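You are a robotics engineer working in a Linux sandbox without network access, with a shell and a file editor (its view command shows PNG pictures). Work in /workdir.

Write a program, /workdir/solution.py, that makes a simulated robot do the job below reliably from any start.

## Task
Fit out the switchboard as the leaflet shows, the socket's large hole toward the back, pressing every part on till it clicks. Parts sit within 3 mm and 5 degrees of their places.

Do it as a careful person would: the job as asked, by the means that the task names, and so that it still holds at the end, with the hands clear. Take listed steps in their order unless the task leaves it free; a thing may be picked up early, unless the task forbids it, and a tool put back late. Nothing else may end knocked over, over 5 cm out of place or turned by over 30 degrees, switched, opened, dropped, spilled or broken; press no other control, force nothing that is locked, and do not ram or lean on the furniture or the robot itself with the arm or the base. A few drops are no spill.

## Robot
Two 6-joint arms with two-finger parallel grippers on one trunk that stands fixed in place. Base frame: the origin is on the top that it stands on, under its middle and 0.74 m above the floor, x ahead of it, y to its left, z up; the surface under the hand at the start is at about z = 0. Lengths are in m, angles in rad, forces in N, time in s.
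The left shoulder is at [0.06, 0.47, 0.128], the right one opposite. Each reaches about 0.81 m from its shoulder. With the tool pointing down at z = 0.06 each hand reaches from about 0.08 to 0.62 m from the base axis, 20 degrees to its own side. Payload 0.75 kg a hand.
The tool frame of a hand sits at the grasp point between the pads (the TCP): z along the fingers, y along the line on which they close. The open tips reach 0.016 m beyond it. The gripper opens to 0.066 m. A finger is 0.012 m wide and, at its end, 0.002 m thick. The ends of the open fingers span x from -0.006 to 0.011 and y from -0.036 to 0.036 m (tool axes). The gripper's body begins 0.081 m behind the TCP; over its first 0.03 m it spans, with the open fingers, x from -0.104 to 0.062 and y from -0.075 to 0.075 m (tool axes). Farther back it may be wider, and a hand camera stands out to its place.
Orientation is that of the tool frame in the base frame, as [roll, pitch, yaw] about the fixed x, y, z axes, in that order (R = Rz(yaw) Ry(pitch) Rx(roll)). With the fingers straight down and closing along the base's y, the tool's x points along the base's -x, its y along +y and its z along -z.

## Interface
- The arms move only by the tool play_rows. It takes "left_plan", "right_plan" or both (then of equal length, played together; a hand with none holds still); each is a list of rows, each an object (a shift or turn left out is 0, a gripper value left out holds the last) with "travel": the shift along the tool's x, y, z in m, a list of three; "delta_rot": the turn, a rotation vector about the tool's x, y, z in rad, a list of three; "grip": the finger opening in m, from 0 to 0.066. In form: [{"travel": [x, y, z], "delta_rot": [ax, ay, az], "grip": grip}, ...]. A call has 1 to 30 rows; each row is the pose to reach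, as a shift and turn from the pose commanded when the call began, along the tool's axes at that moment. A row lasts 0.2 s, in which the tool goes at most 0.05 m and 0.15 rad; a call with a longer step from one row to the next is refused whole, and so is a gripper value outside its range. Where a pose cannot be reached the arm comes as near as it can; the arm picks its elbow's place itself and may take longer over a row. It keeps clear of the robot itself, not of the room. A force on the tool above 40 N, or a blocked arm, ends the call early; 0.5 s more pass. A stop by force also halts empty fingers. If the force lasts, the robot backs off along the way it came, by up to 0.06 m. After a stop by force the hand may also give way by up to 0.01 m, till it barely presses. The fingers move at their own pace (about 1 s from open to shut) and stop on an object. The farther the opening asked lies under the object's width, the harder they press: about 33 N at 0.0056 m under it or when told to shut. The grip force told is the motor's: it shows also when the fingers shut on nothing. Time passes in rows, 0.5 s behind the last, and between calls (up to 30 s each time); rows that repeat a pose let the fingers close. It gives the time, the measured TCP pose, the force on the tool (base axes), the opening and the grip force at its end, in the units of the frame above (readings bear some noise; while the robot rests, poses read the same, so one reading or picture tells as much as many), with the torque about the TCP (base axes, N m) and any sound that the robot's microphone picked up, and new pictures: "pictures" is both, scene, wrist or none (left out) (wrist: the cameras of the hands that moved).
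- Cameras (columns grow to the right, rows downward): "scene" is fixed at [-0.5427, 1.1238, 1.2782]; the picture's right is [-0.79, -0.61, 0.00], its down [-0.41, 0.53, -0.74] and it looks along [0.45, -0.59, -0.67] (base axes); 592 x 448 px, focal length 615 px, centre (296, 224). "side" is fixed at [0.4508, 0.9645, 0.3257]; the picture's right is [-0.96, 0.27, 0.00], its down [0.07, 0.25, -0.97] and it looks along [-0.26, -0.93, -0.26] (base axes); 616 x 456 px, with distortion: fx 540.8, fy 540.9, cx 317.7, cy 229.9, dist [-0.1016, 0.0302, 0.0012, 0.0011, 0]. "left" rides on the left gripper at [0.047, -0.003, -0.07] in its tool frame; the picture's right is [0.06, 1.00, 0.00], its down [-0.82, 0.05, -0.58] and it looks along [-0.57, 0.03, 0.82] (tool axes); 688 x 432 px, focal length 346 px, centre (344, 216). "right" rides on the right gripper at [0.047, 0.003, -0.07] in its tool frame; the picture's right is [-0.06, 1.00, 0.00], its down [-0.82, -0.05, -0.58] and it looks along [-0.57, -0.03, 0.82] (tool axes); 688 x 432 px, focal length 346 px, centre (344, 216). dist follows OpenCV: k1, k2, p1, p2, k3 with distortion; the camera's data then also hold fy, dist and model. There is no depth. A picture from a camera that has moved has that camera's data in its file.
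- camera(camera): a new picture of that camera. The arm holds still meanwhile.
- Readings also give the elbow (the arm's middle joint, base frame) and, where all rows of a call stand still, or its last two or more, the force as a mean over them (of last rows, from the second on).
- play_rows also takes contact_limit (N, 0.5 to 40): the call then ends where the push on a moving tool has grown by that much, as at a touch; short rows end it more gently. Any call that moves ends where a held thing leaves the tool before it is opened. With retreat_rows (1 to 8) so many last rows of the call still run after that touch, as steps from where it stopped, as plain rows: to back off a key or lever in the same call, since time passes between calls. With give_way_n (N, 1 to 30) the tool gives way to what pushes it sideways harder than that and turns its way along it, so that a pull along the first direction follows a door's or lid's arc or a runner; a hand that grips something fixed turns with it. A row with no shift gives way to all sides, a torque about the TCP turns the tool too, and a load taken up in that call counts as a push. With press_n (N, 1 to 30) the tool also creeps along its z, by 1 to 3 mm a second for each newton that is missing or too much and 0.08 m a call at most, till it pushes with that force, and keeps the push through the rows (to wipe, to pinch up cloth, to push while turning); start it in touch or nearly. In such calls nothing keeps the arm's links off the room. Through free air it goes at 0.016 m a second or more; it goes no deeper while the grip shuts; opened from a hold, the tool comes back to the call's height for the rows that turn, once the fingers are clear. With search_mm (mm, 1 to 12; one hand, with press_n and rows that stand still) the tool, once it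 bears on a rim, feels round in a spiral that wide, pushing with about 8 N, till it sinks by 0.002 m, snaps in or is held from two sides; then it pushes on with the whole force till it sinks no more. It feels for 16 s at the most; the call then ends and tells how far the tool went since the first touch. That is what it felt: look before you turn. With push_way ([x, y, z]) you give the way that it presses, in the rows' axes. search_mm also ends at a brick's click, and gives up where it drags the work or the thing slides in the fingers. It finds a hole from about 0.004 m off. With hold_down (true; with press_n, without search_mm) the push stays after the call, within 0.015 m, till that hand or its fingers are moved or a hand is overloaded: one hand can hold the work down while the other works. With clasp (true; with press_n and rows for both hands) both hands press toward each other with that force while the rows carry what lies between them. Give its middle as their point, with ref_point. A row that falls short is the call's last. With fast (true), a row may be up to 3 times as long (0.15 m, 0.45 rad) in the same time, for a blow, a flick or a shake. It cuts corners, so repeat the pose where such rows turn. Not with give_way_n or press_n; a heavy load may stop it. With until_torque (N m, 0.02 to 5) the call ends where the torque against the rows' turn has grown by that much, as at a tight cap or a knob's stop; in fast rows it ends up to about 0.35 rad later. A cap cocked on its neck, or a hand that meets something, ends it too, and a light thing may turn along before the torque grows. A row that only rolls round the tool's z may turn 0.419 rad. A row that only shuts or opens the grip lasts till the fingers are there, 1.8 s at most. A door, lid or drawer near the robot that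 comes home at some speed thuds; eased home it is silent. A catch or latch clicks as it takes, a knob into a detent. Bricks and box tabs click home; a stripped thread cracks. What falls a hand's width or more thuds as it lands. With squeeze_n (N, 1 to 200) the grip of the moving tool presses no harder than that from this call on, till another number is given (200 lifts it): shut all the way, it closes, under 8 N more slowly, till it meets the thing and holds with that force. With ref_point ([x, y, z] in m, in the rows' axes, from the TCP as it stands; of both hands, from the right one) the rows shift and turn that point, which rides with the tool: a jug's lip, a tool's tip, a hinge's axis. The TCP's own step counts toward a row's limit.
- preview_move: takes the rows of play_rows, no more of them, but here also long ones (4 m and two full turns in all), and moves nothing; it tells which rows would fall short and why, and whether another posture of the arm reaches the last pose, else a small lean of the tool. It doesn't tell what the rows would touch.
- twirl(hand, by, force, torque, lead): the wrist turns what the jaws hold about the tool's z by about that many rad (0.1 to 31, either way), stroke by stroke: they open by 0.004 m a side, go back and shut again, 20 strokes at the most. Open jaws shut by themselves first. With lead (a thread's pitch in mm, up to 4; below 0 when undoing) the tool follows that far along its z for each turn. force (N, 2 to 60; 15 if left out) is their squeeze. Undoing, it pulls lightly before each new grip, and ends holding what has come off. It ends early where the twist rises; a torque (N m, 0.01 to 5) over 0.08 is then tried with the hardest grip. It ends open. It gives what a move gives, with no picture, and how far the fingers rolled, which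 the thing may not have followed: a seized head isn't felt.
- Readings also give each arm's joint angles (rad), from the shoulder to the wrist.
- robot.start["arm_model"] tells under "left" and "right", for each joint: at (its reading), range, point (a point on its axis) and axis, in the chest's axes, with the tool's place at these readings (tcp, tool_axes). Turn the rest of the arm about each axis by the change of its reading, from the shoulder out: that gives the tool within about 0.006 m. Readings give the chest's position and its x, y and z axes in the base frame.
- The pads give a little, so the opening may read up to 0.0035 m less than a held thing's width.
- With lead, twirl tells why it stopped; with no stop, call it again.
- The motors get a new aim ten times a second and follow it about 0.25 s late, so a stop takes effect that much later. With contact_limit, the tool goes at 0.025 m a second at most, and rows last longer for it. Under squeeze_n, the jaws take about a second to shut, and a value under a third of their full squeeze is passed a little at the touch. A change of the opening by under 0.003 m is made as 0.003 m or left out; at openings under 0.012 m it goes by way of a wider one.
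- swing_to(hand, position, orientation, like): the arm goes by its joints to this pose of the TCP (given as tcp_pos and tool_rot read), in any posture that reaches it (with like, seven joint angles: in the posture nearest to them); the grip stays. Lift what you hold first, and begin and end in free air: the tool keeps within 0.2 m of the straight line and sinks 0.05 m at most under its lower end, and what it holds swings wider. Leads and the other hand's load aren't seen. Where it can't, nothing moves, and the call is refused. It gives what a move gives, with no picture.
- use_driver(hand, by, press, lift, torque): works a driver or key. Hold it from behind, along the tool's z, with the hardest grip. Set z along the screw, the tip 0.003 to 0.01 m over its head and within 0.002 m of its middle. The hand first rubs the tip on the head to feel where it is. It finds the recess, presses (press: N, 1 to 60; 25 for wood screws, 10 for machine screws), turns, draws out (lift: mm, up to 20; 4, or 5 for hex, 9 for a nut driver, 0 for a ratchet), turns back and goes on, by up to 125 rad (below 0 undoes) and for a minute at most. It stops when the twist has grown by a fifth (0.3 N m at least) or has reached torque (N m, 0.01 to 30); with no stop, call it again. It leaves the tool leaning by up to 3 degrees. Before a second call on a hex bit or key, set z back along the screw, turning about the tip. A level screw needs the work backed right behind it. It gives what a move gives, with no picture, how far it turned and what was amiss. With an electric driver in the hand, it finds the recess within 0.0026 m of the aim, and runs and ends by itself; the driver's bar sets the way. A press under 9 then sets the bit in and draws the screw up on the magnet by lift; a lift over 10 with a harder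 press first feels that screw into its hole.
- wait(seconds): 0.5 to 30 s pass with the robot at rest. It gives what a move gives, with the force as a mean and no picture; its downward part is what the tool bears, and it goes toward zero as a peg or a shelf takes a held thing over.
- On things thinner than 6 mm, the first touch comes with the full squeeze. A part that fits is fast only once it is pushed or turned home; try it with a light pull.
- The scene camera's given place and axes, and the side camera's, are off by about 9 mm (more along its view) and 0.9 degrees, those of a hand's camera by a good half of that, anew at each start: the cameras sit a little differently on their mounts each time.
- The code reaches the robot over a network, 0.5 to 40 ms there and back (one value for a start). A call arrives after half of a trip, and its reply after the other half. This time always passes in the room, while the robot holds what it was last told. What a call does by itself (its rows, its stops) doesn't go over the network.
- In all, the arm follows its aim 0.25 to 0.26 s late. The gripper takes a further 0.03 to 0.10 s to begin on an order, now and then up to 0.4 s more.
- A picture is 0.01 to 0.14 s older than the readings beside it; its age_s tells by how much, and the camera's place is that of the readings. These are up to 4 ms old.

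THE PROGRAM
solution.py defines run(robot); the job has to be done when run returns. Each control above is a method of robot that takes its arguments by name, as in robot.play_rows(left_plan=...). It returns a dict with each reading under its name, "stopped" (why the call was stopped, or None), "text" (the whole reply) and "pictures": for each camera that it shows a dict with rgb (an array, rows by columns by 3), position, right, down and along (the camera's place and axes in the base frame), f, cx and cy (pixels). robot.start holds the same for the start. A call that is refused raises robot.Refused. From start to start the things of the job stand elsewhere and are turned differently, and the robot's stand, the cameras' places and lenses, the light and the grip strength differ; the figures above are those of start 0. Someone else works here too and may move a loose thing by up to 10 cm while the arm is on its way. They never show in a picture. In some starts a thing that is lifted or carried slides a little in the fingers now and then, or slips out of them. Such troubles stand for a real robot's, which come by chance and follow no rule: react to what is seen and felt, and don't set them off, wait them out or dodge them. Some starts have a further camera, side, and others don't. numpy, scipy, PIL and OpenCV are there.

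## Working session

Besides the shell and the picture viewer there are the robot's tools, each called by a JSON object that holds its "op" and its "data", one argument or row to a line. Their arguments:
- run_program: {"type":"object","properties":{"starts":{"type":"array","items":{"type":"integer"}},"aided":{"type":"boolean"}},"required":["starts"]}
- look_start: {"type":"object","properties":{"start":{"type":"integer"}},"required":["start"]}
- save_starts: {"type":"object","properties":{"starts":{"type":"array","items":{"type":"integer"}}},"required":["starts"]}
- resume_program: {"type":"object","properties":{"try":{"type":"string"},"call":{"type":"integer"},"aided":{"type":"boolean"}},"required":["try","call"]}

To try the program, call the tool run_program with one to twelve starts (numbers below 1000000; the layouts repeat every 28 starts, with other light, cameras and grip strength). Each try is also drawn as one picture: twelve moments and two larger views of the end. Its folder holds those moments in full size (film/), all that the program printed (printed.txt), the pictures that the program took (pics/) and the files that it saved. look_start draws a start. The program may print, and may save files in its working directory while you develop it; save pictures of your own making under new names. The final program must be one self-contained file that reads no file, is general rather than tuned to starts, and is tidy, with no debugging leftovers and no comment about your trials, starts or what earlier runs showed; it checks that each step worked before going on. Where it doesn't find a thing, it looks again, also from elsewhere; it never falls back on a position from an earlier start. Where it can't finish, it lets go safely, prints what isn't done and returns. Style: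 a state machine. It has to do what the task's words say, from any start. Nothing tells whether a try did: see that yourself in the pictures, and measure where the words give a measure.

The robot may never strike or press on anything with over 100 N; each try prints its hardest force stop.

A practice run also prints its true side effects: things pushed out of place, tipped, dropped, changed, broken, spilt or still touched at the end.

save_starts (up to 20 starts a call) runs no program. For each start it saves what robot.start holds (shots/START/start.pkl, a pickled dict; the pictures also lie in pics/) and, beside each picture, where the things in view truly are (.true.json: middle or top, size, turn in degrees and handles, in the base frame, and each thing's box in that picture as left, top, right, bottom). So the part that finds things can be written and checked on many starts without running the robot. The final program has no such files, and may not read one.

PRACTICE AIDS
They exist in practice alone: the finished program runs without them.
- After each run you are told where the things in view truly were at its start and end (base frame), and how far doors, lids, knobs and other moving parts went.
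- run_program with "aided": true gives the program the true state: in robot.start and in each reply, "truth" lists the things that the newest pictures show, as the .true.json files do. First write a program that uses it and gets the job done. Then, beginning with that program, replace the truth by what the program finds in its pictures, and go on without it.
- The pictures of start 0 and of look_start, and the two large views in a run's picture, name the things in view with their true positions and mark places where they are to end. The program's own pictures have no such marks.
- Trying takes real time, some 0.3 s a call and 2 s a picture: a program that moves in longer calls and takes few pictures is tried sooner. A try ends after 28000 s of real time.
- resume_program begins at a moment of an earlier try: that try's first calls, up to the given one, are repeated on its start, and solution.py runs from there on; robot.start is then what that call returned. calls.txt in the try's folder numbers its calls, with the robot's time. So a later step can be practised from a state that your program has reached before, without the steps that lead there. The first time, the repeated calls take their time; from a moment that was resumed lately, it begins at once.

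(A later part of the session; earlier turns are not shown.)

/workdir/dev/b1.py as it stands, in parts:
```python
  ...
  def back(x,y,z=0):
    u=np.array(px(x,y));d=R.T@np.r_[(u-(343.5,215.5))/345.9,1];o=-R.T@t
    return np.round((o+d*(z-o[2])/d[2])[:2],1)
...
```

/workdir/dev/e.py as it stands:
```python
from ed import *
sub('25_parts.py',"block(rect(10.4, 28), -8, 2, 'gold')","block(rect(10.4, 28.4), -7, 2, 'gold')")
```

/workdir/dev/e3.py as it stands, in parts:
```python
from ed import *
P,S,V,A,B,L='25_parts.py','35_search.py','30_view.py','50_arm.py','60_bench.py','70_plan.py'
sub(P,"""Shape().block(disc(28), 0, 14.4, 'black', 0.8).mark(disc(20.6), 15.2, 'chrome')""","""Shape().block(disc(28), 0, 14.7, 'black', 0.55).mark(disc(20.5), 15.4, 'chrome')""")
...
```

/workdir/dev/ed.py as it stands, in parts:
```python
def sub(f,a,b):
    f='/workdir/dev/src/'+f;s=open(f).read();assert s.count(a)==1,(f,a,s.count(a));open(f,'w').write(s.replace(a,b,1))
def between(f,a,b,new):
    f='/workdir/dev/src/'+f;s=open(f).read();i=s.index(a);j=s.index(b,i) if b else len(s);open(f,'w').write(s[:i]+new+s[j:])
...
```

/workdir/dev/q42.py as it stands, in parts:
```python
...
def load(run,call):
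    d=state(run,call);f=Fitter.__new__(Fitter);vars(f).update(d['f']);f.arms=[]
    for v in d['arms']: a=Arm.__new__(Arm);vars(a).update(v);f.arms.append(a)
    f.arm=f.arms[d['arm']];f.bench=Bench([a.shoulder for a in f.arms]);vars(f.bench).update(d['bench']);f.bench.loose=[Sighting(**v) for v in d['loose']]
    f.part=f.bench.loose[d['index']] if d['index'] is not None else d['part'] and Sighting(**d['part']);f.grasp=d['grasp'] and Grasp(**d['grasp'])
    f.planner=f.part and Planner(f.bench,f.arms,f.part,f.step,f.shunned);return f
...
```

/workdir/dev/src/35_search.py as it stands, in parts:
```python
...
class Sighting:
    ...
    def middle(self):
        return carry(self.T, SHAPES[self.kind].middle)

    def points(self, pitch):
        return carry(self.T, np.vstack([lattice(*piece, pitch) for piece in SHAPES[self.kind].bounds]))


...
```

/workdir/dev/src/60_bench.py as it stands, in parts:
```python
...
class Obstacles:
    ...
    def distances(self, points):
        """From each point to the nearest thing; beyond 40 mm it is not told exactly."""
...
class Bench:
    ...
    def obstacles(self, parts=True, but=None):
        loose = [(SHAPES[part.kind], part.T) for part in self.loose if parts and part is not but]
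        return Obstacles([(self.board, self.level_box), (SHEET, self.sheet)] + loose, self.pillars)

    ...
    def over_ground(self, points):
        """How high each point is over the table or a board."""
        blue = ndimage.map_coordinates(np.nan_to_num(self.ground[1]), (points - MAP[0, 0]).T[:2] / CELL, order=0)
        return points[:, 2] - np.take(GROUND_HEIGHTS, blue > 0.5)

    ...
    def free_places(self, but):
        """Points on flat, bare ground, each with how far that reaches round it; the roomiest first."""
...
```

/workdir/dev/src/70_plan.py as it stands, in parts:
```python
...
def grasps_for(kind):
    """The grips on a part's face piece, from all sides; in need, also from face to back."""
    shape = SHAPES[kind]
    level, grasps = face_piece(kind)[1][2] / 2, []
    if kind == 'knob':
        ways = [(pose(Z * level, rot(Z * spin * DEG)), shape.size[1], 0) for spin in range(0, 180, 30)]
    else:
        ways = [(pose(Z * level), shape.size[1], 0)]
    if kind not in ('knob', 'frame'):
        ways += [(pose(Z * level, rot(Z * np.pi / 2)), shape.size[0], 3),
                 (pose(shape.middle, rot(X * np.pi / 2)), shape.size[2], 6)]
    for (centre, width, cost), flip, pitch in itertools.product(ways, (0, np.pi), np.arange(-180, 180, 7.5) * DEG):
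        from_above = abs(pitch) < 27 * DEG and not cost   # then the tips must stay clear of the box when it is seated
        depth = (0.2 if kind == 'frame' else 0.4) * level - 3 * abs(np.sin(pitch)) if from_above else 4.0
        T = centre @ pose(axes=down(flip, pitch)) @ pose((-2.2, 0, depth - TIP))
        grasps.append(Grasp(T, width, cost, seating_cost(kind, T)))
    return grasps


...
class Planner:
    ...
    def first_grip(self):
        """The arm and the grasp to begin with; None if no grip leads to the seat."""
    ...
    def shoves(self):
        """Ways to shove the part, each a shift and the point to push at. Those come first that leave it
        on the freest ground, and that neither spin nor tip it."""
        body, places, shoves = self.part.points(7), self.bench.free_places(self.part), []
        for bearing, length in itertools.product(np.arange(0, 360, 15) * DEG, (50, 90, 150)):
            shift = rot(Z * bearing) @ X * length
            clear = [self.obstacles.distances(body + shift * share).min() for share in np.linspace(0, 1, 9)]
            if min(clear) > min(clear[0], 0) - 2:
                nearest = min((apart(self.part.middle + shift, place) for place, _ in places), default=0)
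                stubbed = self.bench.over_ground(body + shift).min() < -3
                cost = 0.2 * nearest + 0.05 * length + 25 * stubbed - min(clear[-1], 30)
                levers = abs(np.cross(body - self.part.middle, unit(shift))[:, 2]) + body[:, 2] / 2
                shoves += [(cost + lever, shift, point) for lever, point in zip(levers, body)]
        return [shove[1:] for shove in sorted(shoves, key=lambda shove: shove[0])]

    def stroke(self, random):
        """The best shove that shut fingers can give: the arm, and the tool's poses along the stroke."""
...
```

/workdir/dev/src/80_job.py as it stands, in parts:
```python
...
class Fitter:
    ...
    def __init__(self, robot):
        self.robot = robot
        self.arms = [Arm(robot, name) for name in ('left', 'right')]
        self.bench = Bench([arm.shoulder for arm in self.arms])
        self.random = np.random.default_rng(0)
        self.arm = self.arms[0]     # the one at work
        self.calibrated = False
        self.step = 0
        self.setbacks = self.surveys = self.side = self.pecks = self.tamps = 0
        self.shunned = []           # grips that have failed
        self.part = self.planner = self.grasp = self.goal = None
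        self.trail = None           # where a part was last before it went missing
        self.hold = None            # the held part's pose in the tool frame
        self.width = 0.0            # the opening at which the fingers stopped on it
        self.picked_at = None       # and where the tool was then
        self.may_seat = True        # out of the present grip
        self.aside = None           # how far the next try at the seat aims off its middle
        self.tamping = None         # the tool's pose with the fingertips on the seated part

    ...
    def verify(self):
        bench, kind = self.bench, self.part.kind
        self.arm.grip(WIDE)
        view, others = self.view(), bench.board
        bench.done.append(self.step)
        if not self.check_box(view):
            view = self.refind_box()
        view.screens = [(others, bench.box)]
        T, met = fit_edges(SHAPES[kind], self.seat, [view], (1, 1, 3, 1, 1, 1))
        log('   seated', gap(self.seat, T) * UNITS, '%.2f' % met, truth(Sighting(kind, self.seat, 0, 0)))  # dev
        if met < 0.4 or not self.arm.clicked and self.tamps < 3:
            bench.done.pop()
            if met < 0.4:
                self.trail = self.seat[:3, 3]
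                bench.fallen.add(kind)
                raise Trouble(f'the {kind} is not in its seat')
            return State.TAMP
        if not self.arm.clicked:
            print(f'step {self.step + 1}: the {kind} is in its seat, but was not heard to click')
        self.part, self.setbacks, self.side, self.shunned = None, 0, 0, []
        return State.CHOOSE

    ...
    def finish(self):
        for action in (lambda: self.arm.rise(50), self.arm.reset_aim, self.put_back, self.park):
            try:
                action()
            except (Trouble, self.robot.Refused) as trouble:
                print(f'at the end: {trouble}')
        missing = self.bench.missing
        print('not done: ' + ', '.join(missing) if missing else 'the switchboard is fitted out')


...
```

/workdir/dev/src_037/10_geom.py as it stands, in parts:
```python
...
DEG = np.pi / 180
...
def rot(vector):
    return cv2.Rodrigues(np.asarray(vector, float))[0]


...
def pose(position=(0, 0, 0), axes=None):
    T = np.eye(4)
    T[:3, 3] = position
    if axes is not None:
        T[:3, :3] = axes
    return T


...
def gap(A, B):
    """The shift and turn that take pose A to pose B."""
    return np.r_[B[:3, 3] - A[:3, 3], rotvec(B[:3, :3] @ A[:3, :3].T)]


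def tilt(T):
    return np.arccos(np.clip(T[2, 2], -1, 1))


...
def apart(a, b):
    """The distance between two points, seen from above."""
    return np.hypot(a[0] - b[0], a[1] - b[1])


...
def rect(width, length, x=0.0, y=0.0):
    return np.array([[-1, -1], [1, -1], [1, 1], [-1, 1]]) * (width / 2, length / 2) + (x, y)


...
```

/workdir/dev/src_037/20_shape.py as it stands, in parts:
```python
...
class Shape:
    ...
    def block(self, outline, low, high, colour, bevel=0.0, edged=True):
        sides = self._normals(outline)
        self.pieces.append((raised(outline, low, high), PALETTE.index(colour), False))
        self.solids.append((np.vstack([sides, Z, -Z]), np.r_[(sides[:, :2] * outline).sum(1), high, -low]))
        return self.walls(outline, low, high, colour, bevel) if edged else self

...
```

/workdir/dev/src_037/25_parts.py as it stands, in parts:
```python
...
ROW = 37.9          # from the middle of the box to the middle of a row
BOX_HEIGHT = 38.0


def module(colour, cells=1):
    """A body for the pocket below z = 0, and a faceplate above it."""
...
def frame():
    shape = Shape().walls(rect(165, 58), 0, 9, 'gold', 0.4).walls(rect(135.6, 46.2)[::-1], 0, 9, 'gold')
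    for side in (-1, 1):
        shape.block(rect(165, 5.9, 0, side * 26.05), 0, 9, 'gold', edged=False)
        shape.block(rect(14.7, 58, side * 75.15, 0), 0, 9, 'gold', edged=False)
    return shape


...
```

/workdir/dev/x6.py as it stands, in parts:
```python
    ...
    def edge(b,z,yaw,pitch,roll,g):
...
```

```bash
cd /workdir/dev; cp -r src src_042; cat > e1.py <<'EOF'
from ed import *
P='70_plan.py'
sub(P,'''    """The grips on a part's face piece, from all sides; in need, also from face to back."""''',
 '''    """The grips on a part's face piece, from all sides; in need, also from face to back, or on a frame's end."""''')
sub(P,'''    if kind not in ('knob', 'frame'):
        ways += [''','''    if kind == 'frame':
        ways += [(pose((x, 0, level), rot(Z * np.pi / 2)), FRAME_END, 6) for x in FRAME_ENDS]
    elif kind != 'knob':
        ways += [''')
sub(P,'''    for (centre, width, cost), flip, pitch in itertools''','''    shallow, deep = (0.2 * level, 2.5) if kind == 'frame' else (0.4 * level, 4)
    for (centre, width, cost), flip, pitch in itertools''')
sub(P,'''        depth = (0.2 if kind == 'frame' else 0.4) * level - 3 * abs(np.sin(pitch)) if from_above else 4.0
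''','''        depth = shallow - 3 * abs(np.sin(pitch)) if from_above else deep
''')
between(P,'''        """Ways to shove the part, each''','''                levers =''','''        """Ways to shove the part, each a shift and the point to push at, that run it into nothing, not even
        a board's edge. Those come first that leave it on the freest ground, and that neither spin nor tip it."""
        body, places, shoves = self.part.points(7), self.bench.free_places(self.part), []
        for bearing, length in itertools.product(np.arange(0, 360, 15) * DEG, (30, 50, 90, 150)):
            shift = rot(Z * bearing) @ X * length
            path = [body + shift * share for share in np.linspace(0, 1, 9)]
            clear = [self.obstacles.distances(points).min() for points in path]
            stubbed = [(self.bench.over_ground(points) < -3).sum() for points in path]
            if min(clear) > min(clear[0], 0) - 2 and max(stubbed) <= stubbed[0]:
                nearest = min((apart(self.part.middle + shift, place) for place, _ in places), default=0)
                cost = 0.2 * nearest + 0.05 * length - min(clear[-1], 30)
''')
sub('25_parts.py','''BOX_HEIGHT = 38.0
''','''BOX_HEIGHT = 38.0
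FRAME_END = 14.7    # the width of a frame's end bars
FRAME_ENDS = (-75.15, 75.15)
''')
sub('25_parts.py','''    for side in (-1, 1):
        shape.block(rect(165, 5.9, 0, side * 26.05), 0, 9, 'gold', edged=False)
        shape.block(rect(14.7, 58, side * 75.15, 0), 0, 9, 'gold', edged=False)
''','''    for x, y in zip(FRAME_ENDS, (-26.05, 26.05)):
        shape.block(rect(165, 5.9, 0, y), 0, 9, 'gold', edged=False)
        shape.block(rect(FRAME_END, 58, x, 0), 0, 9, 'gold', edged=False)
''')
sub(J,'''        self.shunned = []           # grips that have failed
''','''        self.shunned = []           # grips that have failed
        self.unclicked = []         # parts that are in their seats, but were not heard to click
''')
sub(J,'''            print(f'step {self.step + 1}: the {kind} is in its seat, but was not heard to click')
''','''            self.unclicked.append(f'{kind} (in its seat, but not heard to click)')
''')
sub(J,'''        missing = self.bench.missing
        print('not done: ' + ', '.join(missing) if missing else 'the switchboard is fitted out')''','''        undone = self.unclicked + self.bench.missing
        print('not done: ' + ', '.join(undone) if undone else 'the switchboard is fitted out')''')
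EOF
python3 e1.py; cat q42.py q43.py q70.py q74.py; cat rec.py | head -80; cat r.py; cat drop3.py
```

```text
from data import *
def load(run,call):
    d=state(run,call);f=Fitter.__new__(Fitter);vars(f).update(d['f']);f.arms=[]
    for v in d['arms']: a=Arm.__new__(Arm);vars(a).update(v);f.arms.append(a)
    f.arm=f.arms[d['arm']];f.bench=Bench([a.shoulder for a in f.arms]);vars(f.bench).update(d['bench']);f.bench.loose=[Sighting(**v) for v in d['loose']]
    f.part=f.bench.loose[d['index']] if d['index'] is not None else d['part'] and Sighting(**d['part']);f.grasp=d['grasp'] and Grasp(**d['grasp'])
    f.planner=f.part and Planner(f.bench,f.arms,f.part,f.step,f.shunned);return f
if __name__=='__main__':
    f=load(sys.argv[1],int(sys.argv[2]));P=f.planner
    print([(p.kind,p.middle.round(),round(p.share,2),round(p.met,2)) for p in f.bench.loose])
    print('here',P.costs(f.part.T).min(1),'finishing',P.finishing.min(1))
from q42 import *
f=load(sys.argv[1],int(sys.argv[2]));P=f.planner;T=f.part.T
here=P.costs(T);poses,onward,rest=P.stages
print(len(poses),np.isfinite(rest).sum(),[(p.round(),round(r)) for p,r in f.bench.free_places(f.part)])
for k,g in enumerate(P.grasps):
    tool=T@g.T;lean=np.arccos(-tool[2,2])/DEG
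    if lean<57 and (np.isfinite(onward[:,k]).any() or lean>40):
        print(k,'w%.0f'%g.width,'pitch %.0f'%(np.arccos(-g.T[2,2])/DEG),'lean %.0f'%lean,'clear %.1f'%P.obstacles.clearance(tool,hand_points(g.width+6)),'room',['%.2f'%a.room_at(tool,g.width+6) for a in f.arms],here[:,k].round(1),onward[:,k].round(1))
from q42 import *
import time
f=load(sys.argv[1],int(sys.argv[2]));P=f.planner
for seed in range(3):
    t=time.time();arm,s=P.stroke(np.random.default_rng(seed));a,b=s[0],s[-1];print(f.part.middle.round(),arm.name,(a@pose(Z*TIP))[:3,3].round(),gap(a,b)[:3].round(),'lean %.0f'%(np.arccos(-a[2,2])/DEG),'%.1fs'%(time.time()-t))
from q42 import *
import time
for spec in sys.argv[1:]:
    run,a,b=spec.split(':');a,b=int(a),int(b);L=getlog(run);f=load(run,b+1);bench=f.bench;bench.loose=[];t=time.time()
    views=[bench.masked(getview(run,c)) for c in sorted(L) if L[c][0]=='camera' and a<=c<=b]
    bench.take_stock(views);print(run,len(views),len(bench.loose),['%s(%d,%d %.2f)'%(p.kind,*p.middle[:2],p.share) for p in bench.loose if p.middle[0]<90],'%.0fs'%(time.time()-t),flush=True)


# ---- development only ----
import pickle, time, traceback, os, copy
UNITS = np.array([1, 1, 1, 57.3, 57.3, 57.3])
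NAMES={'red main switch':'main','white switch module':'switch','green bell push':'bell','orange neon indicator':'neon','black fuse base':'base','grey fan regulator':'regulator','three pin socket module':'socket','black regulator knob':'knob','china fuse carrier':'carrier','gold cover frame':'frame'}
RESUME = None
STOP_AT = lambda f, s: time.time() - T0 > 4200
class Recorder:
    def __init__(s, robot):
        s._r = robot; s.start = robot.start; s.Refused = robot.Refused; s.last = robot.start; s.seen = robot.start.get('truth', [])
        s._f = open('log.pkl', 'wb'); s.n = 0; s.base = 0; s.put('start', {}, robot.start)
    def put(s, name, k, r):
        r = dict(r)
        if 'pictures' in r: r['pictures'] = {c: {**p, 'rgb': cv2.imencode('.png', p['rgb'])[1]} for c, p in r['pictures'].items() if c in ('left', 'right')}
        r['wall'] = time.time(); r['call'] = s.base + s.n; pickle.dump((name, k, r), s._f); s._f.flush(); s.n += 1
    def __getattr__(s, name):
        def call(**k):
            r = getattr(s._r, name)(**k)
            if name != 'preview_move': s.put(name, k, r); s.last = r
            if r.get('truth'): s.seen = r['truth']
            return r
        return call
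_log = None
def log(*a):
    global _log
    if _log is None: _log = open('notes.txt', 'w'); np.set_printoptions(suppress=True, linewidth=200, precision=1)
    _print('[%d]' % (REC.base + REC.n - 1), *a, file=_log, flush=True)
_print = print
def truth(part):
    c = [t for t in REC.seen if t['name'] in NAMES]
    if not c: return ''
    t = min(c, key=lambda t: np.linalg.norm(np.array(t['centre']) * 1e3 - part.middle))
    return '| true %s %s t%d y%d' % (NAMES[t['name']], np.array(t['centre']) * 1e3 - part.middle, t['tilt'], t['yaw'])
T0 = time.time()
def checkpoint(f, state):
    log('==', state.name, f.step, LEAFLET[f.step][0], f.arm.name, 't=%.0f wall=%.0f' % (REC.last.get('t', 0), time.time() - T0))
    os.makedirs('states', exist_ok=True)
    d = {k: v for k, v in vars(f).items() if k not in ('robot', 'arms', 'arm', 'bench', 'part', 'planner', 'grasp')}
    pickle.dump(dict(state=state.name, f=d, arms=[{k: v for k, v in vars(a).items() if k != 'robot'} for a in f.arms], arm=f.arms.index(f.arm),
        bench={k: v for k, v in vars(f.bench).items() if k != 'loose'}, loose=[vars(p) for p in f.bench.loose], part=f.part and vars(f.part),
        index=f.bench.loose.index(f.part) if f.part in f.bench.loose else None, grasp=f.grasp and vars(f.grasp)), open('states/%d_%s.pkl' % (REC.base + REC.n - 1, state.name), 'wb'))
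    if STOP_AT and STOP_AT(f, state): raise KeyboardInterrupt
def restore(robot, path):
    d = pickle.load(open(path, 'rb')); f = Fitter.__new__(Fitter); f.robot = robot; f.side = 0; vars(f).update(d["f"]); f.arms = []
    for v in d['arms']: a = Arm.__new__(Arm); vars(a).update(v); a.robot = robot; f.arms.append(a)
    f.arm = f.arms[d['arm']]; f.bench = Bench([a.shoulder for a in f.arms]); vars(f.bench).update(d['bench']); f.bench.loose = [Sighting(**v) for v in d['loose']]
    f.part = f.bench.loose[d['index']] if d['index'] is not None else d['part'] and Sighting(**d['part']); f.grasp = d['grasp'] and Grasp(**d['grasp'])
    f.planner = f.part and Planner(f.bench, f.arms, f.part, f.step, f.shunned)
    return f, State[d['state']]
def run(robot):
    global REC
    REC = Recorder(robot)
    try:
        if RESUME:
            REC.base = int(os.path.basename(RESUME).split('_')[0]); f, state = restore(REC, RESUME); resumed(f, state)
        else: main(REC)
    except KeyboardInterrupt: pass
    except Exception:
        log(traceback.format_exc()); print(traceback.format_exc()[-600:])
def resumed(f, state): f.run(state)
def moves(*a):
    with open('moves.pkl', 'ab') as f: pickle.dump((REC.base + REC.n - 1, *a), f)
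RESUME='/workdir/runs/040_start77/states/173_CHOOSE.pkl'
STOP_AT = lambda f, s: f.step > 0 and s is State.INSPECT or time.time() - T0 > 1500
# forced drops at awkward places: round the box, at the leaflet's foot
_cp = checkpoint; _dropped = set(); _rng = np.random.default_rng(int(time.time() * 1e3) % 100000 + os.getpid())
STOP_AT = lambda f, s: time.time() - T0 > 5400
def checkpoint(f, state):
    if state is State.ALIGN and f.step not in _dropped and _rng.random() < (0.9 if f.step > 11 else 0.22):
        _dropped.add(f.step); a = f.arm; b = f.bench; obs = b.obstacles()
        for _ in range(300):
            out = _rng.uniform(0, 30); k = _rng.random()
            if k < 0.5: p = carry(b.level_box, np.array([_rng.uniform(-110, 110), 78 + out, 0]))
            elif k < 0.7: p = carry(b.level_box, np.array([_rng.choice([-1, 1]) * (100 + out), _rng.uniform(-80, 80), 0]))
            elif k < 0.85: p = carry(b.level_box, np.array([_rng.uniform(-110, 110), -78 - out, 0]))
            else: p = carry(b.sheet, np.array([-15 - out, _rng.uniform(-200, 200), 0]))
            T = pose((*p[:2], _rng.uniform(85, 130)), rot(Z * (heading(b.box) + _rng.normal() * 0.5 + _rng.choice([0, np.pi])))) @ inv(f.hold)
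            if a.room_at(T) > 0.05 and obs.clearance(T, f.body()) > 8:
                f.travel(T); a.grip(f.width + 4); a.grip(0); log('   FORCED DROP', f.part.kind, a.opening, a.tool[:3, 3]); raise_later.append(1); break
    _cp(f, state)
raise_later = []
_align = Fitter.align
def align(f):
    if raise_later: raise_later.clear(); raise Trouble('dropped')
    return _align(f)
Fitter.align = align
```

```bash
cd /workdir/runs; ls | tail -12; for r in 042_start91 042_start101; do echo $r; grep -n -E "shove|LOST|TROUBLE" $r/notes.txt | tail -25; done
```

```text
039_start82
039_start83
040_start77
041_start77
042_start101
042_start84
042_start86
042_start89
042_start91
042_start93
042_start96
042_start99
042_start91
107:[177] TROUBLE dropped
109:[179]    LOST at [388.   -5.  112.8]
151:[222] TROUBLE the right arm was stopped
428:[565] TROUBLE from near by, that is the bell
579:[743] TROUBLE dropped
581:[745]    LOST at [393.7 -72.9 122.3]
589:[756] TROUBLE no grip on the frame leads to its place
597:[765]    shove [407.  -51.5   6.7] tip [ 380.7 -145.5    8.7] by [16.  59.9  0. ] lean 12
611:[784] TROUBLE no grip on the frame leads to its place
619:[795]    shove [418.2  -8.4   3.4] tip [422.2  47.4   4.8] by [ 0. 62.  0.] lean 16
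633:[813] TROUBLE no grip on the frame leads to its place
641:[821]    shove [423.1  47.1   3.2] tip [431.5 109.1   4.7] by [16.  59.9  0. ] lean 19
655:[839] TROUBLE no grip on the frame leads to its place
663:[848]    shove [437.3 100.2   3.6] tip [433.6 156.    5.2] by [  0. 102.   0.] lean 15
677:[868] TROUBLE no grip on the frame leads to its place
685:[877]    shove [446.  198.4   4.2] tip [461.8 289.8   5.7] by [-16.  -59.9   0. ] lean 22
042_start101
75:[140] TROUBLE dropped
77:[142]    LOST at [392.1 122.1 113.3]
167:[263] TROUBLE dropped
169:[265]    LOST at [402.5 -61.2 131.6]
231:[350] TROUBLE dropped
233:[352]    LOST at [343.1 122.3 129.7]
583:[763] TROUBLE dropped
585:[765]    LOST at [395.1 -75.7 148.6]
593:[777] TROUBLE no grip on the frame leads to its place
601:[786]    shove [411.8 -65.5   6.5] tip [407.5  -4.9   8.2] by [ 0. 62.  0.] lean 13
615:[805] TROUBLE no grip on the frame leads to its place
623:[817]    shove [412.6 -17.6   2.4] tip [414.7  43.2   3.5] by [ 0. 62.  0.] lean 5
637:[836] TROUBLE no grip on the frame leads to its place
645:[844]    shove [413.4  39.5   3.2] tip [408.9 129.1   4.2] by [  0. -62.   0.] lean 11
659:[865] TROUBLE no grip on the frame leads to its place
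667:[877]    shove [413.4 -17.6   1.7] tip [415.2  38.2   3.6] by [  0. 162.   0.] lean 15
681:[896] TROUBLE no grip on the frame leads to its place
689:[905]    shove [417.2 132.8   3.1] tip [419.2 227.9   4.3] by [  0. -62.   0.] lean 16
703:[923] TROUBLE no grip on the frame leads to its place
711:[933]    shove [416.1  79.1   3. ] tip [398.8 134.2   4.1] by [-16.   59.9   0. ] lean 22
758:[989] TROUBLE the frame is not where it was seen
```

```bash
cd /workdir/dev; sed -i 's/f.robot = robot; f.side = 0;/f.robot = robot; f.side = 0; f.unclicked = [];/' rec.py; ls ../runs/042_start91/states | grep PLAN | sort -n | tail -8; ls ../runs/042_start101/states | grep PLAN | sort -n | tail -10; ls ../runs/037_start261/states | grep PLAN | sort -n | tail -3
cat > q77.py <<'EOF'
from q42 import *
import time
for spec in sys.argv[1:]:
    run,c=spec.split(':');f=load(run,int(c));P=f.planner;t=time.time();g=P.first_grip()
    print(spec,f.part.kind,f.part.middle.round(),'tilt %.0f'%(tilt(f.part.T)/DEG),g and (g[0].name,g[1].width,'lean %.0f'%(np.arccos(-(f.part.T@g[1].T)[2,2])/DEG),g[1].T[:3,3].round()),'%.1fs'%(time.time()-t))
    try:
        arm,s=P.stroke(np.random.default_rng(0));print('    shove',gap(s[0],s[-1])[:3].round())
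    except Trouble as e: print('   ',e)
EOF
python3 q77.py 042_start91:756 042_start91:784 042_start91:813 042_start91:839 042_start91:868 042_start101:777 042_start101:805 042_start101:836
```

```text
813_PLAN.pkl
817_PLAN.pkl
839_PLAN.pkl
844_PLAN.pkl
868_PLAN.pkl
873_PLAN.pkl
897_PLAN.pkl
975_PLAN.pkl
836_PLAN.pkl
840_PLAN.pkl
865_PLAN.pkl
870_PLAN.pkl
896_PLAN.pkl
901_PLAN.pkl
923_PLAN.pkl
928_PLAN.pkl
953_PLAN.pkl
1002_PLAN.pkl
882_PLAN.pkl
888_PLAN.pkl
893_PLAN.pkl
042_start91:756 frame [408. -51.   6.] tilt 1 ('right', 14.7, 'lean 1', array([-75.,   2.,  19.])) 3.9s
    shove [ 0. 42.  0.]
042_start91:784 frame [417.  -8.   3.] tilt 0 ('right', 14.7, 'lean 8', array([-75.,   4.,  18.])) 3.6s
    shove [ 0. 62.  0.]
042_start91:813 frame [423.  47.   4.] tilt 0 ('right', 14.7, 'lean 8', array([-75.,   4.,  18.])) 3.2s
    shove [  0. -42.   0.]
042_start91:839 frame [438. 100.   3.] tilt 0 ('left', 14.7, 'lean 0', array([75.,  2., 19.])) 3.3s
    shove [-16. -60.   0.]
042_start91:868 frame [446. 199.   4.] tilt 0 ('left', 14.7, 'lean 0', array([75.,  2., 19.])) 3.2s
    shove [-16. -60.   0.]
042_start101:777 frame [412. -66.   5.] tilt 6 ('left', 14.7, 'lean 9', array([75.,  6., 18.])) 3.6s
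    shove [   0. -102.    0.]
042_start101:805 frame [412. -16.   3.] tilt 0 ('right', 14.7, 'lean 8', array([-75.,   4.,  18.])) 3.2s
    shove [-11.  41.   0.]
042_start101:836 frame [414.  40.   4.] tilt 2 ('right', 14.7, 'lean 10', array([-75.,   4.,  18.])) 4.0s
    shove [  0. -62.   0.]
```

```bash
cd /workdir/runs; grep -n -A14 "LOST" 042_start99/notes.txt | tail -60 | cut -c1-220; cat ../dev/data.py; cat ../dev/q76.py
```

```text
168:[245]    LOST at [ 292.3 -117.4  130.8]
169-[245] == SEARCH 3 switch right t=482 wall=622
170-[253]    loose frame(308,-404 t3 0.66) socket(201,266 t3 0.81) regulator(173,-387 t5 0.84) frame(312,414 t4 0.50) switch(217,413 t84 0.69) bell(277,-309 t87 0.74) switch(202,-140 t4 0.77) switch(296,151 t11 0.88) swi
171-[253] == CHOOSE 3 switch right t=0 wall=640
172-[253] == INSPECT 3 switch right t=0 wall=640
173-[256]    examine switch t84 15036 0.48; bell t84 18072 0.59; switch t69 20113 0.58; switch t17 35646 0.94; switch t8 34384 0.94; switch t0 35780 0.86; switch t31 86487 0.96;
174-[256]    close switch [ 298.2 -108.6   16.1] tilt 31 share 0.66 met 0.96 | true switch [ 2.8  1.6 -0.1] t33 y90
175-[256] == PLAN 3 switch right t=0 wall=646
176-[256]    plan cost 8.3 (here 3.8, direct 8.3)
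177-[257] == PICK 3 switch right t=511 wall=647
178-[259]    second look [-0.5 -0.4  0.4 -1.1 -0.7  0.4] 0.99
179-[262]    at grasp [ 0.3 -0.4 -0.5  0.1 -0.4 -0.2] 56.0
180-[263]    width 43.8 45.0
181-[264] == CARRY 3 switch right t=524 wall=658
182-[265]    hold [-0.2 -0.1 -0.1  0.2 -0.1 -0.3] 0.97 | true switch [2.2 2.5 0.5] t33 y90
--
508:[651]    LOST at [342.2  -5.5 142.1]
509-[651] == SEARCH 12 frame right t=1120 wall=1639
510-[660]    loose frame(315,408 t3 0.45) frame(341,-8 t5 0.33)
511-[660] == CHOOSE 12 frame right t=0 wall=1655
512-[660] == INSPECT 12 frame right t=0 wall=1655
513-[663]    examine frame t0 97116 0.50; frame t20 374416 0.91; frame t36 156085 0.76;
514-[663]    close frame [343.8  -7.9  12.7] tilt 20 share 0.39 met 0.91 | true frame [2.2 1.9 1.3] t19 y-90
515-[663] == PLAN 12 frame right t=0 wall=1663
516-[663] TROUBLE no grip on the frame leads to its place
517-[663] == RECOVER 12 frame right t=0 wall=1665
518-[665] == CHOOSE 12 frame right t=1157 wall=1667
519-[665] == INSPECT 12 frame right t=1157 wall=1667
520-[668]    examine frame t0 81271 0.67; frame t19 200694 0.88; frame t6 86276 0.73;
521-[668]    close frame [343.1  -7.3  12.5] tilt 19 share 0.29 met 0.88 | true frame [2.9 1.3 1.5] t19 y-90
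522-[668] == PLAN 12 frame right t=0 wall=1675
--
604:[773]    LOST at [327.1 -22.1 105.1]
605-[773] == SEARCH 13 frame left t=1385 wall=1919
606-[784]    loose
607-[784] == SEARCH_BOX 13 frame right t=0 wall=1949
608-[787]    box [ 0.1 -0.3 -0.4  0.1  0.1  0.1] 0.86
609-[787]    strays []
610-[789]    box [-0.7  0.1  0.1  0.2 -0.1 -0.1] 0.88
611-[789]    strays []
612-[791]    box [ 0.7 -1.1  0.3  0.1  0.2  0.2] 0.84
613-[791]    strays []
614-[791] == CHOOSE 13 frame right t=0 wall=1995
615-[791] == SURVEY 13 frame right t=0 wall=1995
616-[831]    sheet [395.  80.] -1.9999999999999996 0.45821288
617-[831]    loose
618-[831] == SEARCH_BOX 13 frame left t=0 wall=2085
from lib import *
def campose(p): return pose(np.array(p['position'])*1e3,Rotation.from_matrix(np.array([p['right'],p['down'],p['along']]).T).as_matrix())
def toolpose(r,h): return pose(np.array(r[h+'_tcp_pos'])*1e3,Rotation.from_euler('xyz',r[h+'_tool_rot']).as_matrix())
def shoulder(st,h): return (np.array(st['arm_model'][h]['point'][1])+st['chest position'])*1e3
def boxtruth(st):
    b=[t for t in st['truth'] if t['name']=='switchboard box'][0]
    return pose(np.array(b['centre'])*1e3+(0,0,19),rot([0,0,np.radians(b['yaw'])]))
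def views(sel=None):
    CAL=pickle.load(open('/tmp/cal.pkl','rb'));cur=None
    for (f,h),(sh,M,cast,e,S) in CAL.items():
        if f!=cur: log=pickle.load(open(f,'rb'));cur=f
        st=log[0][2];W=boxtruth(st);G=np.eye(4)
        if S:
            B=true_tool(sh,S[0][0],e)@S[0][1];a=np.arctan2(*(W[:3,3]-sh)[1::-1])-np.arctan2(*(B[:3,3]-sh)[1::-1])
            e=e.copy();e[0]-=a
        for i,(n,k,r) in enumerate(log):
            if h not in r.get('pictures',{}) or i==0 or r[h+'_opening']<.06 or ('21' in f and i>54) or (sel and not sel(f,h,i)): continue
            tool=true_tool(sh,joints_for(sh,toolpose(r,h)),e);v=View(r['pictures'][h],tool@M,cast);cover_fingers(v,tool,r[h+'_opening']*1e3)
            v.tag=f'{f[12:-8]}{h[0]}{i}';v.truth=[t for t in r.get('truth',[]) if t['name'] in NAMES];v.box=W;v.tool=tool;v.cal=bool(S)
            yield v
def mkview(o):
    v=View(dict(rgb=o['rgb'],f=345.9,cx=344,cy=216),o['cam'],o['cast']);v.blind=o['blind'].astype(np.uint8);return v
def crop(v,S,T,txt='',n=250):
    u=v.pixels(carry(T,S.corners));c=(u.min(0)+u.max(0))/2;k=n/(np.ptp(u,axis=0).max()*1.2)
    M=np.array([[k,0,n/2-k*c[0]],[0,k,n/2-k*c[1]]]);im=cv2.warpAffine((255*(v.rgb[:,:,::-1]/255)**.75).astype(np.uint8),M,(n,n),flags=cv2.INTER_CUBIC)
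    P=edge_spots(S,T,v,4/k)[0]
    for q in v.pixels(P)@M[:,:2].T+M[:,2]: cv2.circle(im,tuple(q.round().astype(int)),0,(255,0,255),-1)
    cv2.putText(im,txt,(2,12),0,.42,(0,255,255));return im
def rundir(r): return sorted(glob.glob('/workdir/runs/%s*'%r),key=len)[0]
def readlog(f,pics=True):
    out=[]
    with open(f if f.endswith('.pkl') else rundir(f)+'/log.pkl','rb') as h:
        while True:
            try: n,k,r=pickle.load(h)
            except (EOFError,pickle.UnpicklingError): return out
            if pics:
                for p in r.get('pictures',{}).values(): p['rgb']=cv2.imdecode(p['rgb'],1)
            out.append((n,k,r))

def state(run,call):
    """The latest checkpoint at or before a call."""
    d=rundir(run);fs=sorted(glob.glob(d+'/states/*.pkl'),key=lambda f:(int(os.path.basename(f).split('_')[0]),os.path.getmtime(f)))
    return pickle.load(open([f for f in fs if int(os.path.basename(f).split('_')[0])<=call][-1],'rb'))
_logs={}
def getlog(run):
    if run not in _logs: _logs[run]={r['call']:(n,k,r) for n,k,r in readlog(run,False)}
    return _logs[run]
def reading(run,call):
    L=getlog(run)
    while 'left_tcp_pos' not in L[call][2]: call-=1
    return L[call][2]
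def getview(run,call,after=True):
    n,k,r=getlog(run)[call];h=k['camera'];s=state(run,call);a=Arm.__new__(Arm);vars(a).update(s['arms'][h=='right']);a.note(reading(run,call))
    p=dict(r['pictures'][h]);p['rgb']=cv2.imdecode(p['rgb'],1);a.picture=lambda:p;v=a.view();v.arm=a;v.s=s;v.truth=r.get('truth');return v
from data import *
ims=[]
for spec in sys.argv[1:]:
    run,c=spec.split(':');L=getlog(run);c=int(c)
    while L[c][0]!='camera': c-=1
    v=getview(run,c);im=(255*(v.rgb[:,:,::-1]/255)**.8).astype(np.uint8).copy();cv2.putText(im,'%s %d'%(run[-3:],c),(5,20),0,.7,(0,255,255));ims.append(im)
    print(run,c,[(t['centre'],t['tilt'],t['yaw']) for t in v.truth or [] if 'frame' in t['name']])
grid(ims,2)
```

```bash
cd /workdir/runs; grep -n -A24 "LOST" 042_start96/notes.txt | tail -70 | cut -c1-220; cat ../dev/src/30_view.py | sed -n 1,150p
```

```text
566-[735] == PLAN 11 carrier right t=0 wall=1830
567-[735]    plan cost 21.4 (here 2.8, direct inf)
568-[736] == PICK 11 carrier right t=1334 wall=1848
569-[738]    second look [ 0.6 -1.3 -0.7 -0.5 -3.5  0. ] 0.95
570-[741]    at grasp [-0.9 -1.5  0.7 -0.2 -0.2  0.3] 48.0
571-[742]    width 33.0 34.0
572-[743] == CARRY 11 carrier right t=1346 wall=1860
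573-[744]    hold [ 1.2  0.3 -0.9 -0.  -0.   0.1] 0.78 | true carrier [-6.1 -1.8  1.5] t90 y-41
574-[744] == SET_DOWN 11 carrier right t=0 wall=1861
575-[747]    hold [ 0.6  0.  -0.7  0.  -1.8  0. ] 0.74 | true carrier [-8.6 -3.8 -0.8] t3 y90
576-[749]    put down [ 1.1  0.9  1.6  0.5 -0.3 -0. ] [-6.8 -2.  13.4]
577-[753] == INSPECT 11 carrier right t=1366 wall=1889
578-[757]    examine carrier t74 6098 0.67; carrier t57 13362 0.72; carrier t0 53940 0.99;
579-[757]    close carrier [ 278.9 -268.8   17.6] tilt 0 share 0.82 met 0.99 | true carrier [-6.9 -4.2 -0.6] t0 y90
580-[757] == PLAN 11 carrier right t=0 wall=1898
581-[757]    plan cost 2.4 (here 0.5, direct 2.4)
582-[758] == PICK 11 carrier right t=1377 wall=1899
583-[760]    second look [-0.2  0.1 -1.  -0.1 -0.  -0.1] 0.99
--
620:[802]    LOST at [347.3  18.2 124. ]
621-[802] == SEARCH 12 frame right t=1449 wall=1999
622-[813]    loose frame(354,199 t2 0.52) base(164,-426 t82 0.25)
623-[813] == SEARCH_BOX 12 frame left t=0 wall=2033
624-[815]    box [-0.4 -0.5  0.2 -0.1 -0.  -0.1] 0.85
625-[815]    strays []
626-[817]    box [ 0.5 -0.3  0.2  0.1 -0.  -0.2] 0.79
627-[817]    strays []
628-[819]    box [-0.5  0.1  0.7 -0.1  0.1  0.1] 0.81
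629-[819]    strays []
630-[819] == CHOOSE 12 frame left t=0 wall=2068
631-[819] == INSPECT 12 frame left t=0 wall=2068
632-[822]    examine frame t12 258689 0.65; frame t0 530093 0.91;
633-[822]    close frame [353.1 201.1  10. ] tilt 0 share 0.50 met 0.91 | true frame [-3.1 -4.1  1. ] t0 y-90
634-[822] == PLAN 12 frame left t=0 wall=2079
635-[822]    plan cost 6.5 (here 0.8, direct 6.5)
636-[823] == PICK 12 frame left t=1518 wall=2081
637-[825]    second look [-0.1 -0.5 -0.2 -0.4  0.2 -0. ] 0.82
638-[831]    at grasp [-0.8  0.5 -0.6  0.1 -0.  -0. ] 66.0
639-[832]    width 57.0 58.0
640-[833] == CARRY 12 frame left t=1530 wall=2092
641-[834]    hold [-1.   0.   0.3  0.1  0.  -0.1] 0.92 | true frame [-2.4 -3.5  1.1] t0 y-90
642-[834] == ALIGN 12 frame left t=0 wall=2094
643-[838]    hold [-0.2  0.1 -0.  -0.   0.1 -0.2] 0.85 | true frame [-5.8 -6.4  1.2] t0 y91
644-[838]    box [-0.2  1.1  0.3 -0.2  0.4 -0.2] 0.78
--
1683:[2252]    LOST at [219.1 -63.9 118.7]
1684-[2252] == SEARCH 13 frame left t=3780 wall=4797
1685-[2263]    loose
1686-[2263] == SEARCH_BOX 13 frame right t=0 wall=4815
1687-[2265]    box [ 0.3 -0.5 -0.2  0.2  0.3 -0. ] 0.86
1688-[2265]    strays []
1689-[2267]    box [ 0.3  0.2 -0.   0.1  0.2  0.1] 0.89
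1690-[2267]    strays []
1691-[2269]    box [-0.2 -0.6 -0.2 -0.   0.3 -0.1] 0.88
1692-[2269]    strays []
1693-[2269] == CHOOSE 13 frame right t=0 wall=4842
1694-[2269] == SURVEY 13 frame right t=0 wall=4842
1695-[2309]    sheet [470.  45.] -8.0 0.4623866
1696-[2309]    loose frame(211,-48 t39 0.40)
1697-[2309] == CHOOSE 13 frame left t=0 wall=4900
1698-[2309] == INSPECT 13 frame left t=0 wall=4900
1699-[2314]    examine frame t47 435131 0.91;
1700-[2314]    close frame [211.1 -47.1  22.7] tilt 47 share 0.47 met 0.91 | true frame [-5.1 -2.9  1.3] t46 y-95
1701-[2314] == PLAN 13 frame right t=0 wall=4910
1702-[2314]    plan cost 10.9 (here 6.9, direct 10.9)
1703-[2315] == PICK 13 frame right t=3946 wall=4911
1704-[2318]    second look [ 1.6 -0.6  0.4 -0.6 -0.9 -0.4] 0.93
1705-[2324]    at grasp [-1.6  2.5  3.3 -0.4 -0.7  1.1] 66.0
1706-[2325]    width 57.0 58.0
1707-[2326] == CARRY 13 frame right t=3966 wall=4923
# ---------------------------------------------------------------- seeing

def log_colour(rgb):
    r, g, b = np.log(rgb + 12).transpose(2, 0, 1)
    return np.dstack([r - g, b - g, g])


def colour_cast(pictures):
    """How a camera's colours differ from COLOURS, told by the table top. It is sought from cold to warm."""
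    pixels = np.vstack([log_colour(cv2.blur(p['rgb'].astype(np.float32), (3, 3)))[::4, ::4].reshape(-1, 3)
                        for p in pictures]) - COLOURS['table'][0]
    casts = np.outer(np.arange(-0.4, 0.41, 0.05), (1, -0.7, 0))
    found = max(casts, key=lambda cast: (abs(pixels - cast) < (0.07, 0.07, 0.7)).all(1).sum())
    for width in (0.12, 0.08, 0.05):
        near = (abs(pixels - found) < (width, width, 0.5)).all(1)
        if near.sum() > 100:
            found = np.median(pixels[near], axis=0)
    return (found - (0, 0, 0.15)).astype(np.float32)


class View:
    """One picture of a hand camera, and where that camera was."""

    def __init__(self, picture, camera, cast):
        self.rgb = picture['rgb'].astype(np.float32)
        self.focal = picture['f']
        self.centre = np.array([picture['cx'], picture['cy']]) - 0.5
        self.camera, self.cast = camera, cast
        self.blind = np.zeros(self.rgb.shape[:2], np.uint8)
        self.screens = []   # shapes, with their poses, that may hide what is looked for

    def pixels(self, points):
        local = carry(inv(self.camera), points)
        return local[..., :2] / np.maximum(local[..., 2:], 1) * self.focal + self.centre

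    def ray(self, pixel):
        return self.camera[:3, :3] @ np.r_[(np.asarray(pixel) - self.centre) / self.focal, 1]

    def point_at(self, pixel, height):
        ray = self.ray(pixel)
        return self.camera[:3, 3] + ray * (height - self.camera[2, 3]) / min(ray[2], -1e-3)

    def sees(self, pixels):
        at = pixels.round().astype(int)
        seen = ((at > 3) & (at < np.array(self.blind.shape[::-1]) - 4)).all(1)
        seen[seen] = self.blind[at[seen, 1], at[seen, 0]] == 0
        return seen

    def cover(self, points, margin=3):
        """Leaves out the part of the picture that the hull of these points takes."""
        hull = cv2.convexHull(np.clip(self.pixels(points), -9999, 9999).round().astype(np.int32))
        cv2.fillConvexPoly(self.blind, hull, 1)
        cv2.polylines(self.blind, [hull], True, 1, 2 * margin + 1)

    def cover_shape(self, shape, T):
        for corners, _, _ in shape.pieces:
            self.cover(carry(T, corners))

    @property
    @lru_cache(maxsize=2)   # the maps are large
    def likeness(self):
        """For each colour a map, from 0 to 1, of how well the pixels agree with it."""
        colour = log_colour(cv2.GaussianBlur(self.rgb, (0, 0), 0.7))
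        headroom = math.log(255 + 12) - colour[..., 2:]   # a cast cannot push red or blue beyond full
        colour -= np.minimum(self.cast, headroom + np.float32((0, 0, np.inf)))
        maps = []
        for mean, spread in COLOURS.values():
            off = (colour - np.float32(mean)) / np.float32(spread)
            maps.append(1 / (1 + (np.einsum('ijk,ijk->ij', off, off) / 7) ** 3))
        return np.array(maps)

    @cached_property
    def ground(self):
        return self.likeness[:2].max(0)

    @cached_property
    def lines(self):
        """The picture's edges, one pixel wide and weighed by their steepness."""
        light = (np.sqrt(cv2.GaussianBlur(self.rgb, (0, 0), 0.8) + 20) * 200).astype(np.int16)
        dx, dy = (cv2.Sobel(light, cv2.CV_16S, *order) for order in ((1, 0), (0, 1)))
        steep = np.hypot(dx, dy).max(2)
        return (cv2.Canny(dx, dy, 150, 300, L2gradient=True) > 0) * steep ** 2 / (steep ** 2 + 300 ** 2)

    def paint(self, shape, T, corner, size, scale=1.0):
        """Draws a shape into a window of the picture: colour numbers, 0 where it isn't."""
        canvas = np.zeros(size[::-1], np.uint8)
        eye = carry(inv(T), self.camera[:3, 3])[2]
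        points = ((self.pixels(carry(T, shape.corners)) - corner + 0.5) * scale - 0.5) * 16
        points = np.clip(points, -1e5, 1e5).astype(np.int32)
        layers, first = [], 0
        for corners, colour, flat in shape.pieces:
            low, high = corners[0, 2], corners[-1, 2]
            if not flat or eye > high:
                layers.append((-max(low - eye, eye - high, 0), first, len(corners), colour))
            first += len(corners)
        for _, first, count, colour in sorted(layers):
            hull = cv2.convexHull(points[first:first + count])
            cv2.fillConvexPoly(canvas, hull, colour, shift=4)
        return canvas


def spread_along(count):
    """For so many spots on each edge: each spot's edge, and its share of the way along it."""
    edge = np.repeat(np.arange(len(count)), count)
    return edge, (np.arange(len(edge)) - (count.cumsum() - count)[edge] + 0.5) / count[edge]


def edge_spots(shape, T, view, pitch=3.0):
    """Spots on the outline and the marks that the view should show: their places, their edges'
    outward normals in the picture, and their colours."""
    a, b, face1, face2, bevel, colour, flat = shape.edges
    local = inv(view.camera) @ T
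    eye = inv(local)[:3, 3]
    front1, front2 = ((eye - a) * face1).sum(1) > 0, ((eye - a) * face2).sum(1) > 0
    length = np.linalg.norm(view.pixels(carry(T, a)) - view.pixels(carry(T, b)), axis=1)
    count = np.where(np.where(flat, front1, front1 != front2), np.clip(length // pitch, 1, 150), 0).astype(int)
    out = unit(np.cross(b - a, a - eye))
    out *= np.sign((out * (face2 + face1 * ~flat[:, None])).sum(1))[:, None]
    edge, along = spread_along(count)
    points = (a + bevel[:, None] * out)[edge] + (b - a)[edge] * along[:, None]
    pixels, normals = view.pixels(carry(T, points)), unit((out @ local[:3, :3].T)[edge, :2])
    keep = view.sees(pixels) & ((count[edge] < 5) | (np.minimum(along, 1 - along) * length[edge] > 2.5))
    for screen, place in view.screens:
        keep[keep] = ~screen.hides(carry(inv(place) @ T, points[keep]), carry(inv(place), view.camera[:3, 3]))
    if shape.pieces:
        keep[keep] = ~shape.hides(points[keep], eye)
        column, row = (pixels + 3 * normals)[keep].round().astype(int).T
        keep[keep] = view.paint(shape, T, 0, view.blind.shape[::-1])[row, column] != colour[edge[keep]]
    return carry(T, points[keep]), normals[keep], colour[edge[keep]]


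def explained(shape, T, view):
    """How many pixels of the picture's edges lie on the shape's visible edges, inner ones included."""
    a, b, face1, face2, bevel, _, flat = shape.edges
    eye = carry(inv(T), view.camera[:3, 3])
    front1, front2, bend = ((eye - a) * face1).sum(1) > 0, ((eye - a) * face2).sum(1) > 0, (face1 * face2).sum(1)
    front = np.where(flat, front1, (front1 != front2) | front1 & (bend < 0.5))
    out = unit(np.cross(b - a, a - eye))
    out *= np.sign((out * (face1 + face2)).sum(1))[:, None]
    out = np.where((front1 != front2)[:, None], out, unit(face1 + face2))
    edge, along = spread_along((3 * np.linalg.norm(b - a, axis=1) + 1).astype(int) * front)
    core = a[edge] + (b - a)[edge] * along[:, None]
    visible = ~shape.hides(core + ((bevel / (1 + bend))[:, None] * (face1 + face2))[edge], eye)
    pixels = view.pixels(carry(T, (core + (bevel[:, None] * out)[edge])[visible]))
    columns, rows = pixels[view.sees(pixels)].round().astype(int).T
    drawn = np.zeros_like(view.blind)
    drawn[rows, columns] = 1
    return (view.lines * cv2.dilate(drawn, np.ones((3, 3)))).sum()
```

```bash
cd /workdir/dev; python3 q76.py 042_start99:780 042_start99:784 042_start99:787 042_start99:789 042_start96:813 042_start96:815 042_start96:817 042_start96:819; sed -n 150,280p src/30_view.py | grep -n -A48 "class Window"; cat lib.py
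```

```text
042_start99 779 [([0.321, -0.03, 0.028], 64, -94.0), ([0.281, 0.007, 0.043], 0, -90.0)]
042_start99 784 [([0.321, -0.03, 0.028], 64, -94.0), ([0.281, 0.007, 0.043], 0, -90.0)]
042_start99 787 [([0.321, -0.03, 0.028], 64, -94.0), ([0.281, 0.007, 0.043], 0, -90.0)]
042_start99 789 [([0.321, -0.03, 0.028], 64, -94.0), ([0.281, 0.007, 0.043], 0, -90.0)]
042_start96 813 [([0.35, 0.197, 0.011], 0, -90.0), ([0.349, -0.004, 0.041], 22, 70.0)]
042_start96 815 [([0.35, 0.197, 0.011], 0, -90.0), ([0.349, -0.004, 0.041], 22, 70.0)]
042_start96 817 [([0.35, 0.197, 0.011], 0, -90.0), ([0.349, -0.004, 0.041], 22, 70.0)]
042_start96 819 [([0.35, 0.197, 0.011], 0, -90.0), ([0.349, -0.004, 0.041], 22, 70.0)]
82:class Window:
83-    """A shrunken part of a view in which painted shapes are compared with the colours seen."""
84-
85-    def __init__(self, view, point, radius, pixels_per_mm=0.8, slide=np.inf):
86-        self.view, self.slide = view, slide
87-        per_mm = view.focal / max(carry(inv(view.camera), point)[2], 50)
88-        self.shrink = max(1, round(per_mm / pixels_per_mm))
89-        self.side = 2 * int(radius * per_mm * 1.15 / self.shrink)
90-        self.corner = (view.pixels(point) - self.side * self.shrink / 2).round()
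91-        self.per_mm = per_mm / self.shrink
92-        self.seen = self._cut(1 - view.blind.astype(np.float32))
93-        self.ground = self._cut(view.ground)
94-        self.gains = {}
95-
96-    def _cut(self, image):
97-        full = self.side * self.shrink
98-        part = cv2.warpAffine(image, np.c_[np.eye(2), -self.corner], (full, full), flags=cv2.INTER_NEAREST)
99-        return cv2.resize(part, (self.side, self.side), interpolation=cv2.INTER_AREA)
100-
101-    def gain(self, colour):
102-        """What a pixel earns if it is painted this colour (0: if it borders on the shape)."""
103-        if colour not in self.gains:
104-            if colour:
105-                like = self._cut(self.view.likeness[colour])
106-                self.gains[colour] = (1.6 * like - 0.6 - 0.6 * self.ground) * self.seen
107-            else:
108-                self.gains[colour] = 0.5 * (self.ground - 1) * self.seen
109-        return self.gains[colour]
110-
111-    def match(self, shape, T):
112-        """Slides the painted shape over the window. Gives the score (mm2), its share of the best
113-        possible one, and the pose moved to where it fits."""
114-        view = self.view
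115-        canvas = view.paint(shape, T, self.corner, (self.side, self.side), 1 / self.shrink)
116-        border = cv2.dilate(canvas, np.ones((5, 5))) > 0
117-        x, y, w, h = cv2.boundingRect(border.astype(np.uint8))
118-        if not w:
119-            return -np.inf, 0.0, T
120-        canvas, border = canvas[y:y + h, x:x + w], border[y:y + h, x:x + w]
121-        scores = sum(cv2.matchTemplate(self.gain(colour), np.float32((canvas == colour) & border), cv2.TM_CCORR)
122-                     for colour in np.unique(canvas))
123-        middle = carry(T, shape.middle)
124-        centred = self.side / 2 - (view.pixels(middle) - self.corner) / self.shrink + (x, y)
125-        rows, columns = np.ogrid[:scores.shape[0], :scores.shape[1]]
126-        astray = np.hypot(columns - centred[0], rows - centred[1]) - self.slide * self.per_mm
127-        _, score, _, at = cv2.minMaxLoc(scores - 100 * np.maximum(astray, 0))
128-        there = view.point_at(view.pixels(middle) + (np.array(at) - (x, y)) * self.shrink, middle[2])
129-        return score / self.per_mm ** 2, score / np.count_nonzero(canvas), moved(T, there - middle)
130-
import glob,os,pickle,sys,time
def log(*a): pass
_d=os.path.dirname(os.path.abspath(__file__))
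for _f in sorted(glob.glob(_d+'/src/*.py')): exec(compile(open(_f).read(),_f,'exec'),globals())
np.set_printoptions(suppress=True,linewidth=200,precision=2)
def draw(view,items,sc=2,im=None):
    if im is None:
        im=view.rgb[:,:,::-1].copy();im[view.blind>0]=im[view.blind>0]*.6+(40,0,40)
        im=cv2.resize(im.astype(np.uint8),None,fx=sc,fy=sc,interpolation=cv2.INTER_CUBIC)
    for S,T,txt in items:
        P=edge_spots(S,T,view,2)[0]
        for q in view.pixels(P): cv2.circle(im,tuple(((q+.5)*sc-.5).round().astype(int)),0,(255,0,255),-1)
        if txt: cv2.putText(im,txt,tuple((view.pixels(T[:3,3])*sc+(-30,-14*sc)).astype(int)),0,.45,(0,255,255),1)
    return im
def grid(ims,cols,out='/tmp/a.png'):
    h=max(i.shape[0] for i in ims);w=max(i.shape[1] for i in ims)
    ims=[cv2.copyMakeBorder(i,0,h-i.shape[0],0,w-i.shape[1],0) for i in ims]
    while len(ims)%cols: ims.append(np.zeros_like(ims[0]))
    cv2.imwrite(out,np.vstack([np.hstack(ims[i:i+cols]) for i in range(0,len(ims),cols)]))
NAMES={'red main switch':'main','white switch module':'switch','green bell push':'bell','orange neon indicator':'neon','black fuse base':'base','grey fan regulator':'regulator','three pin socket module':'socket','black regulator knob':'knob','china fuse carrier':'carrier','gold cover frame':'frame'}

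BOX=board(())
```

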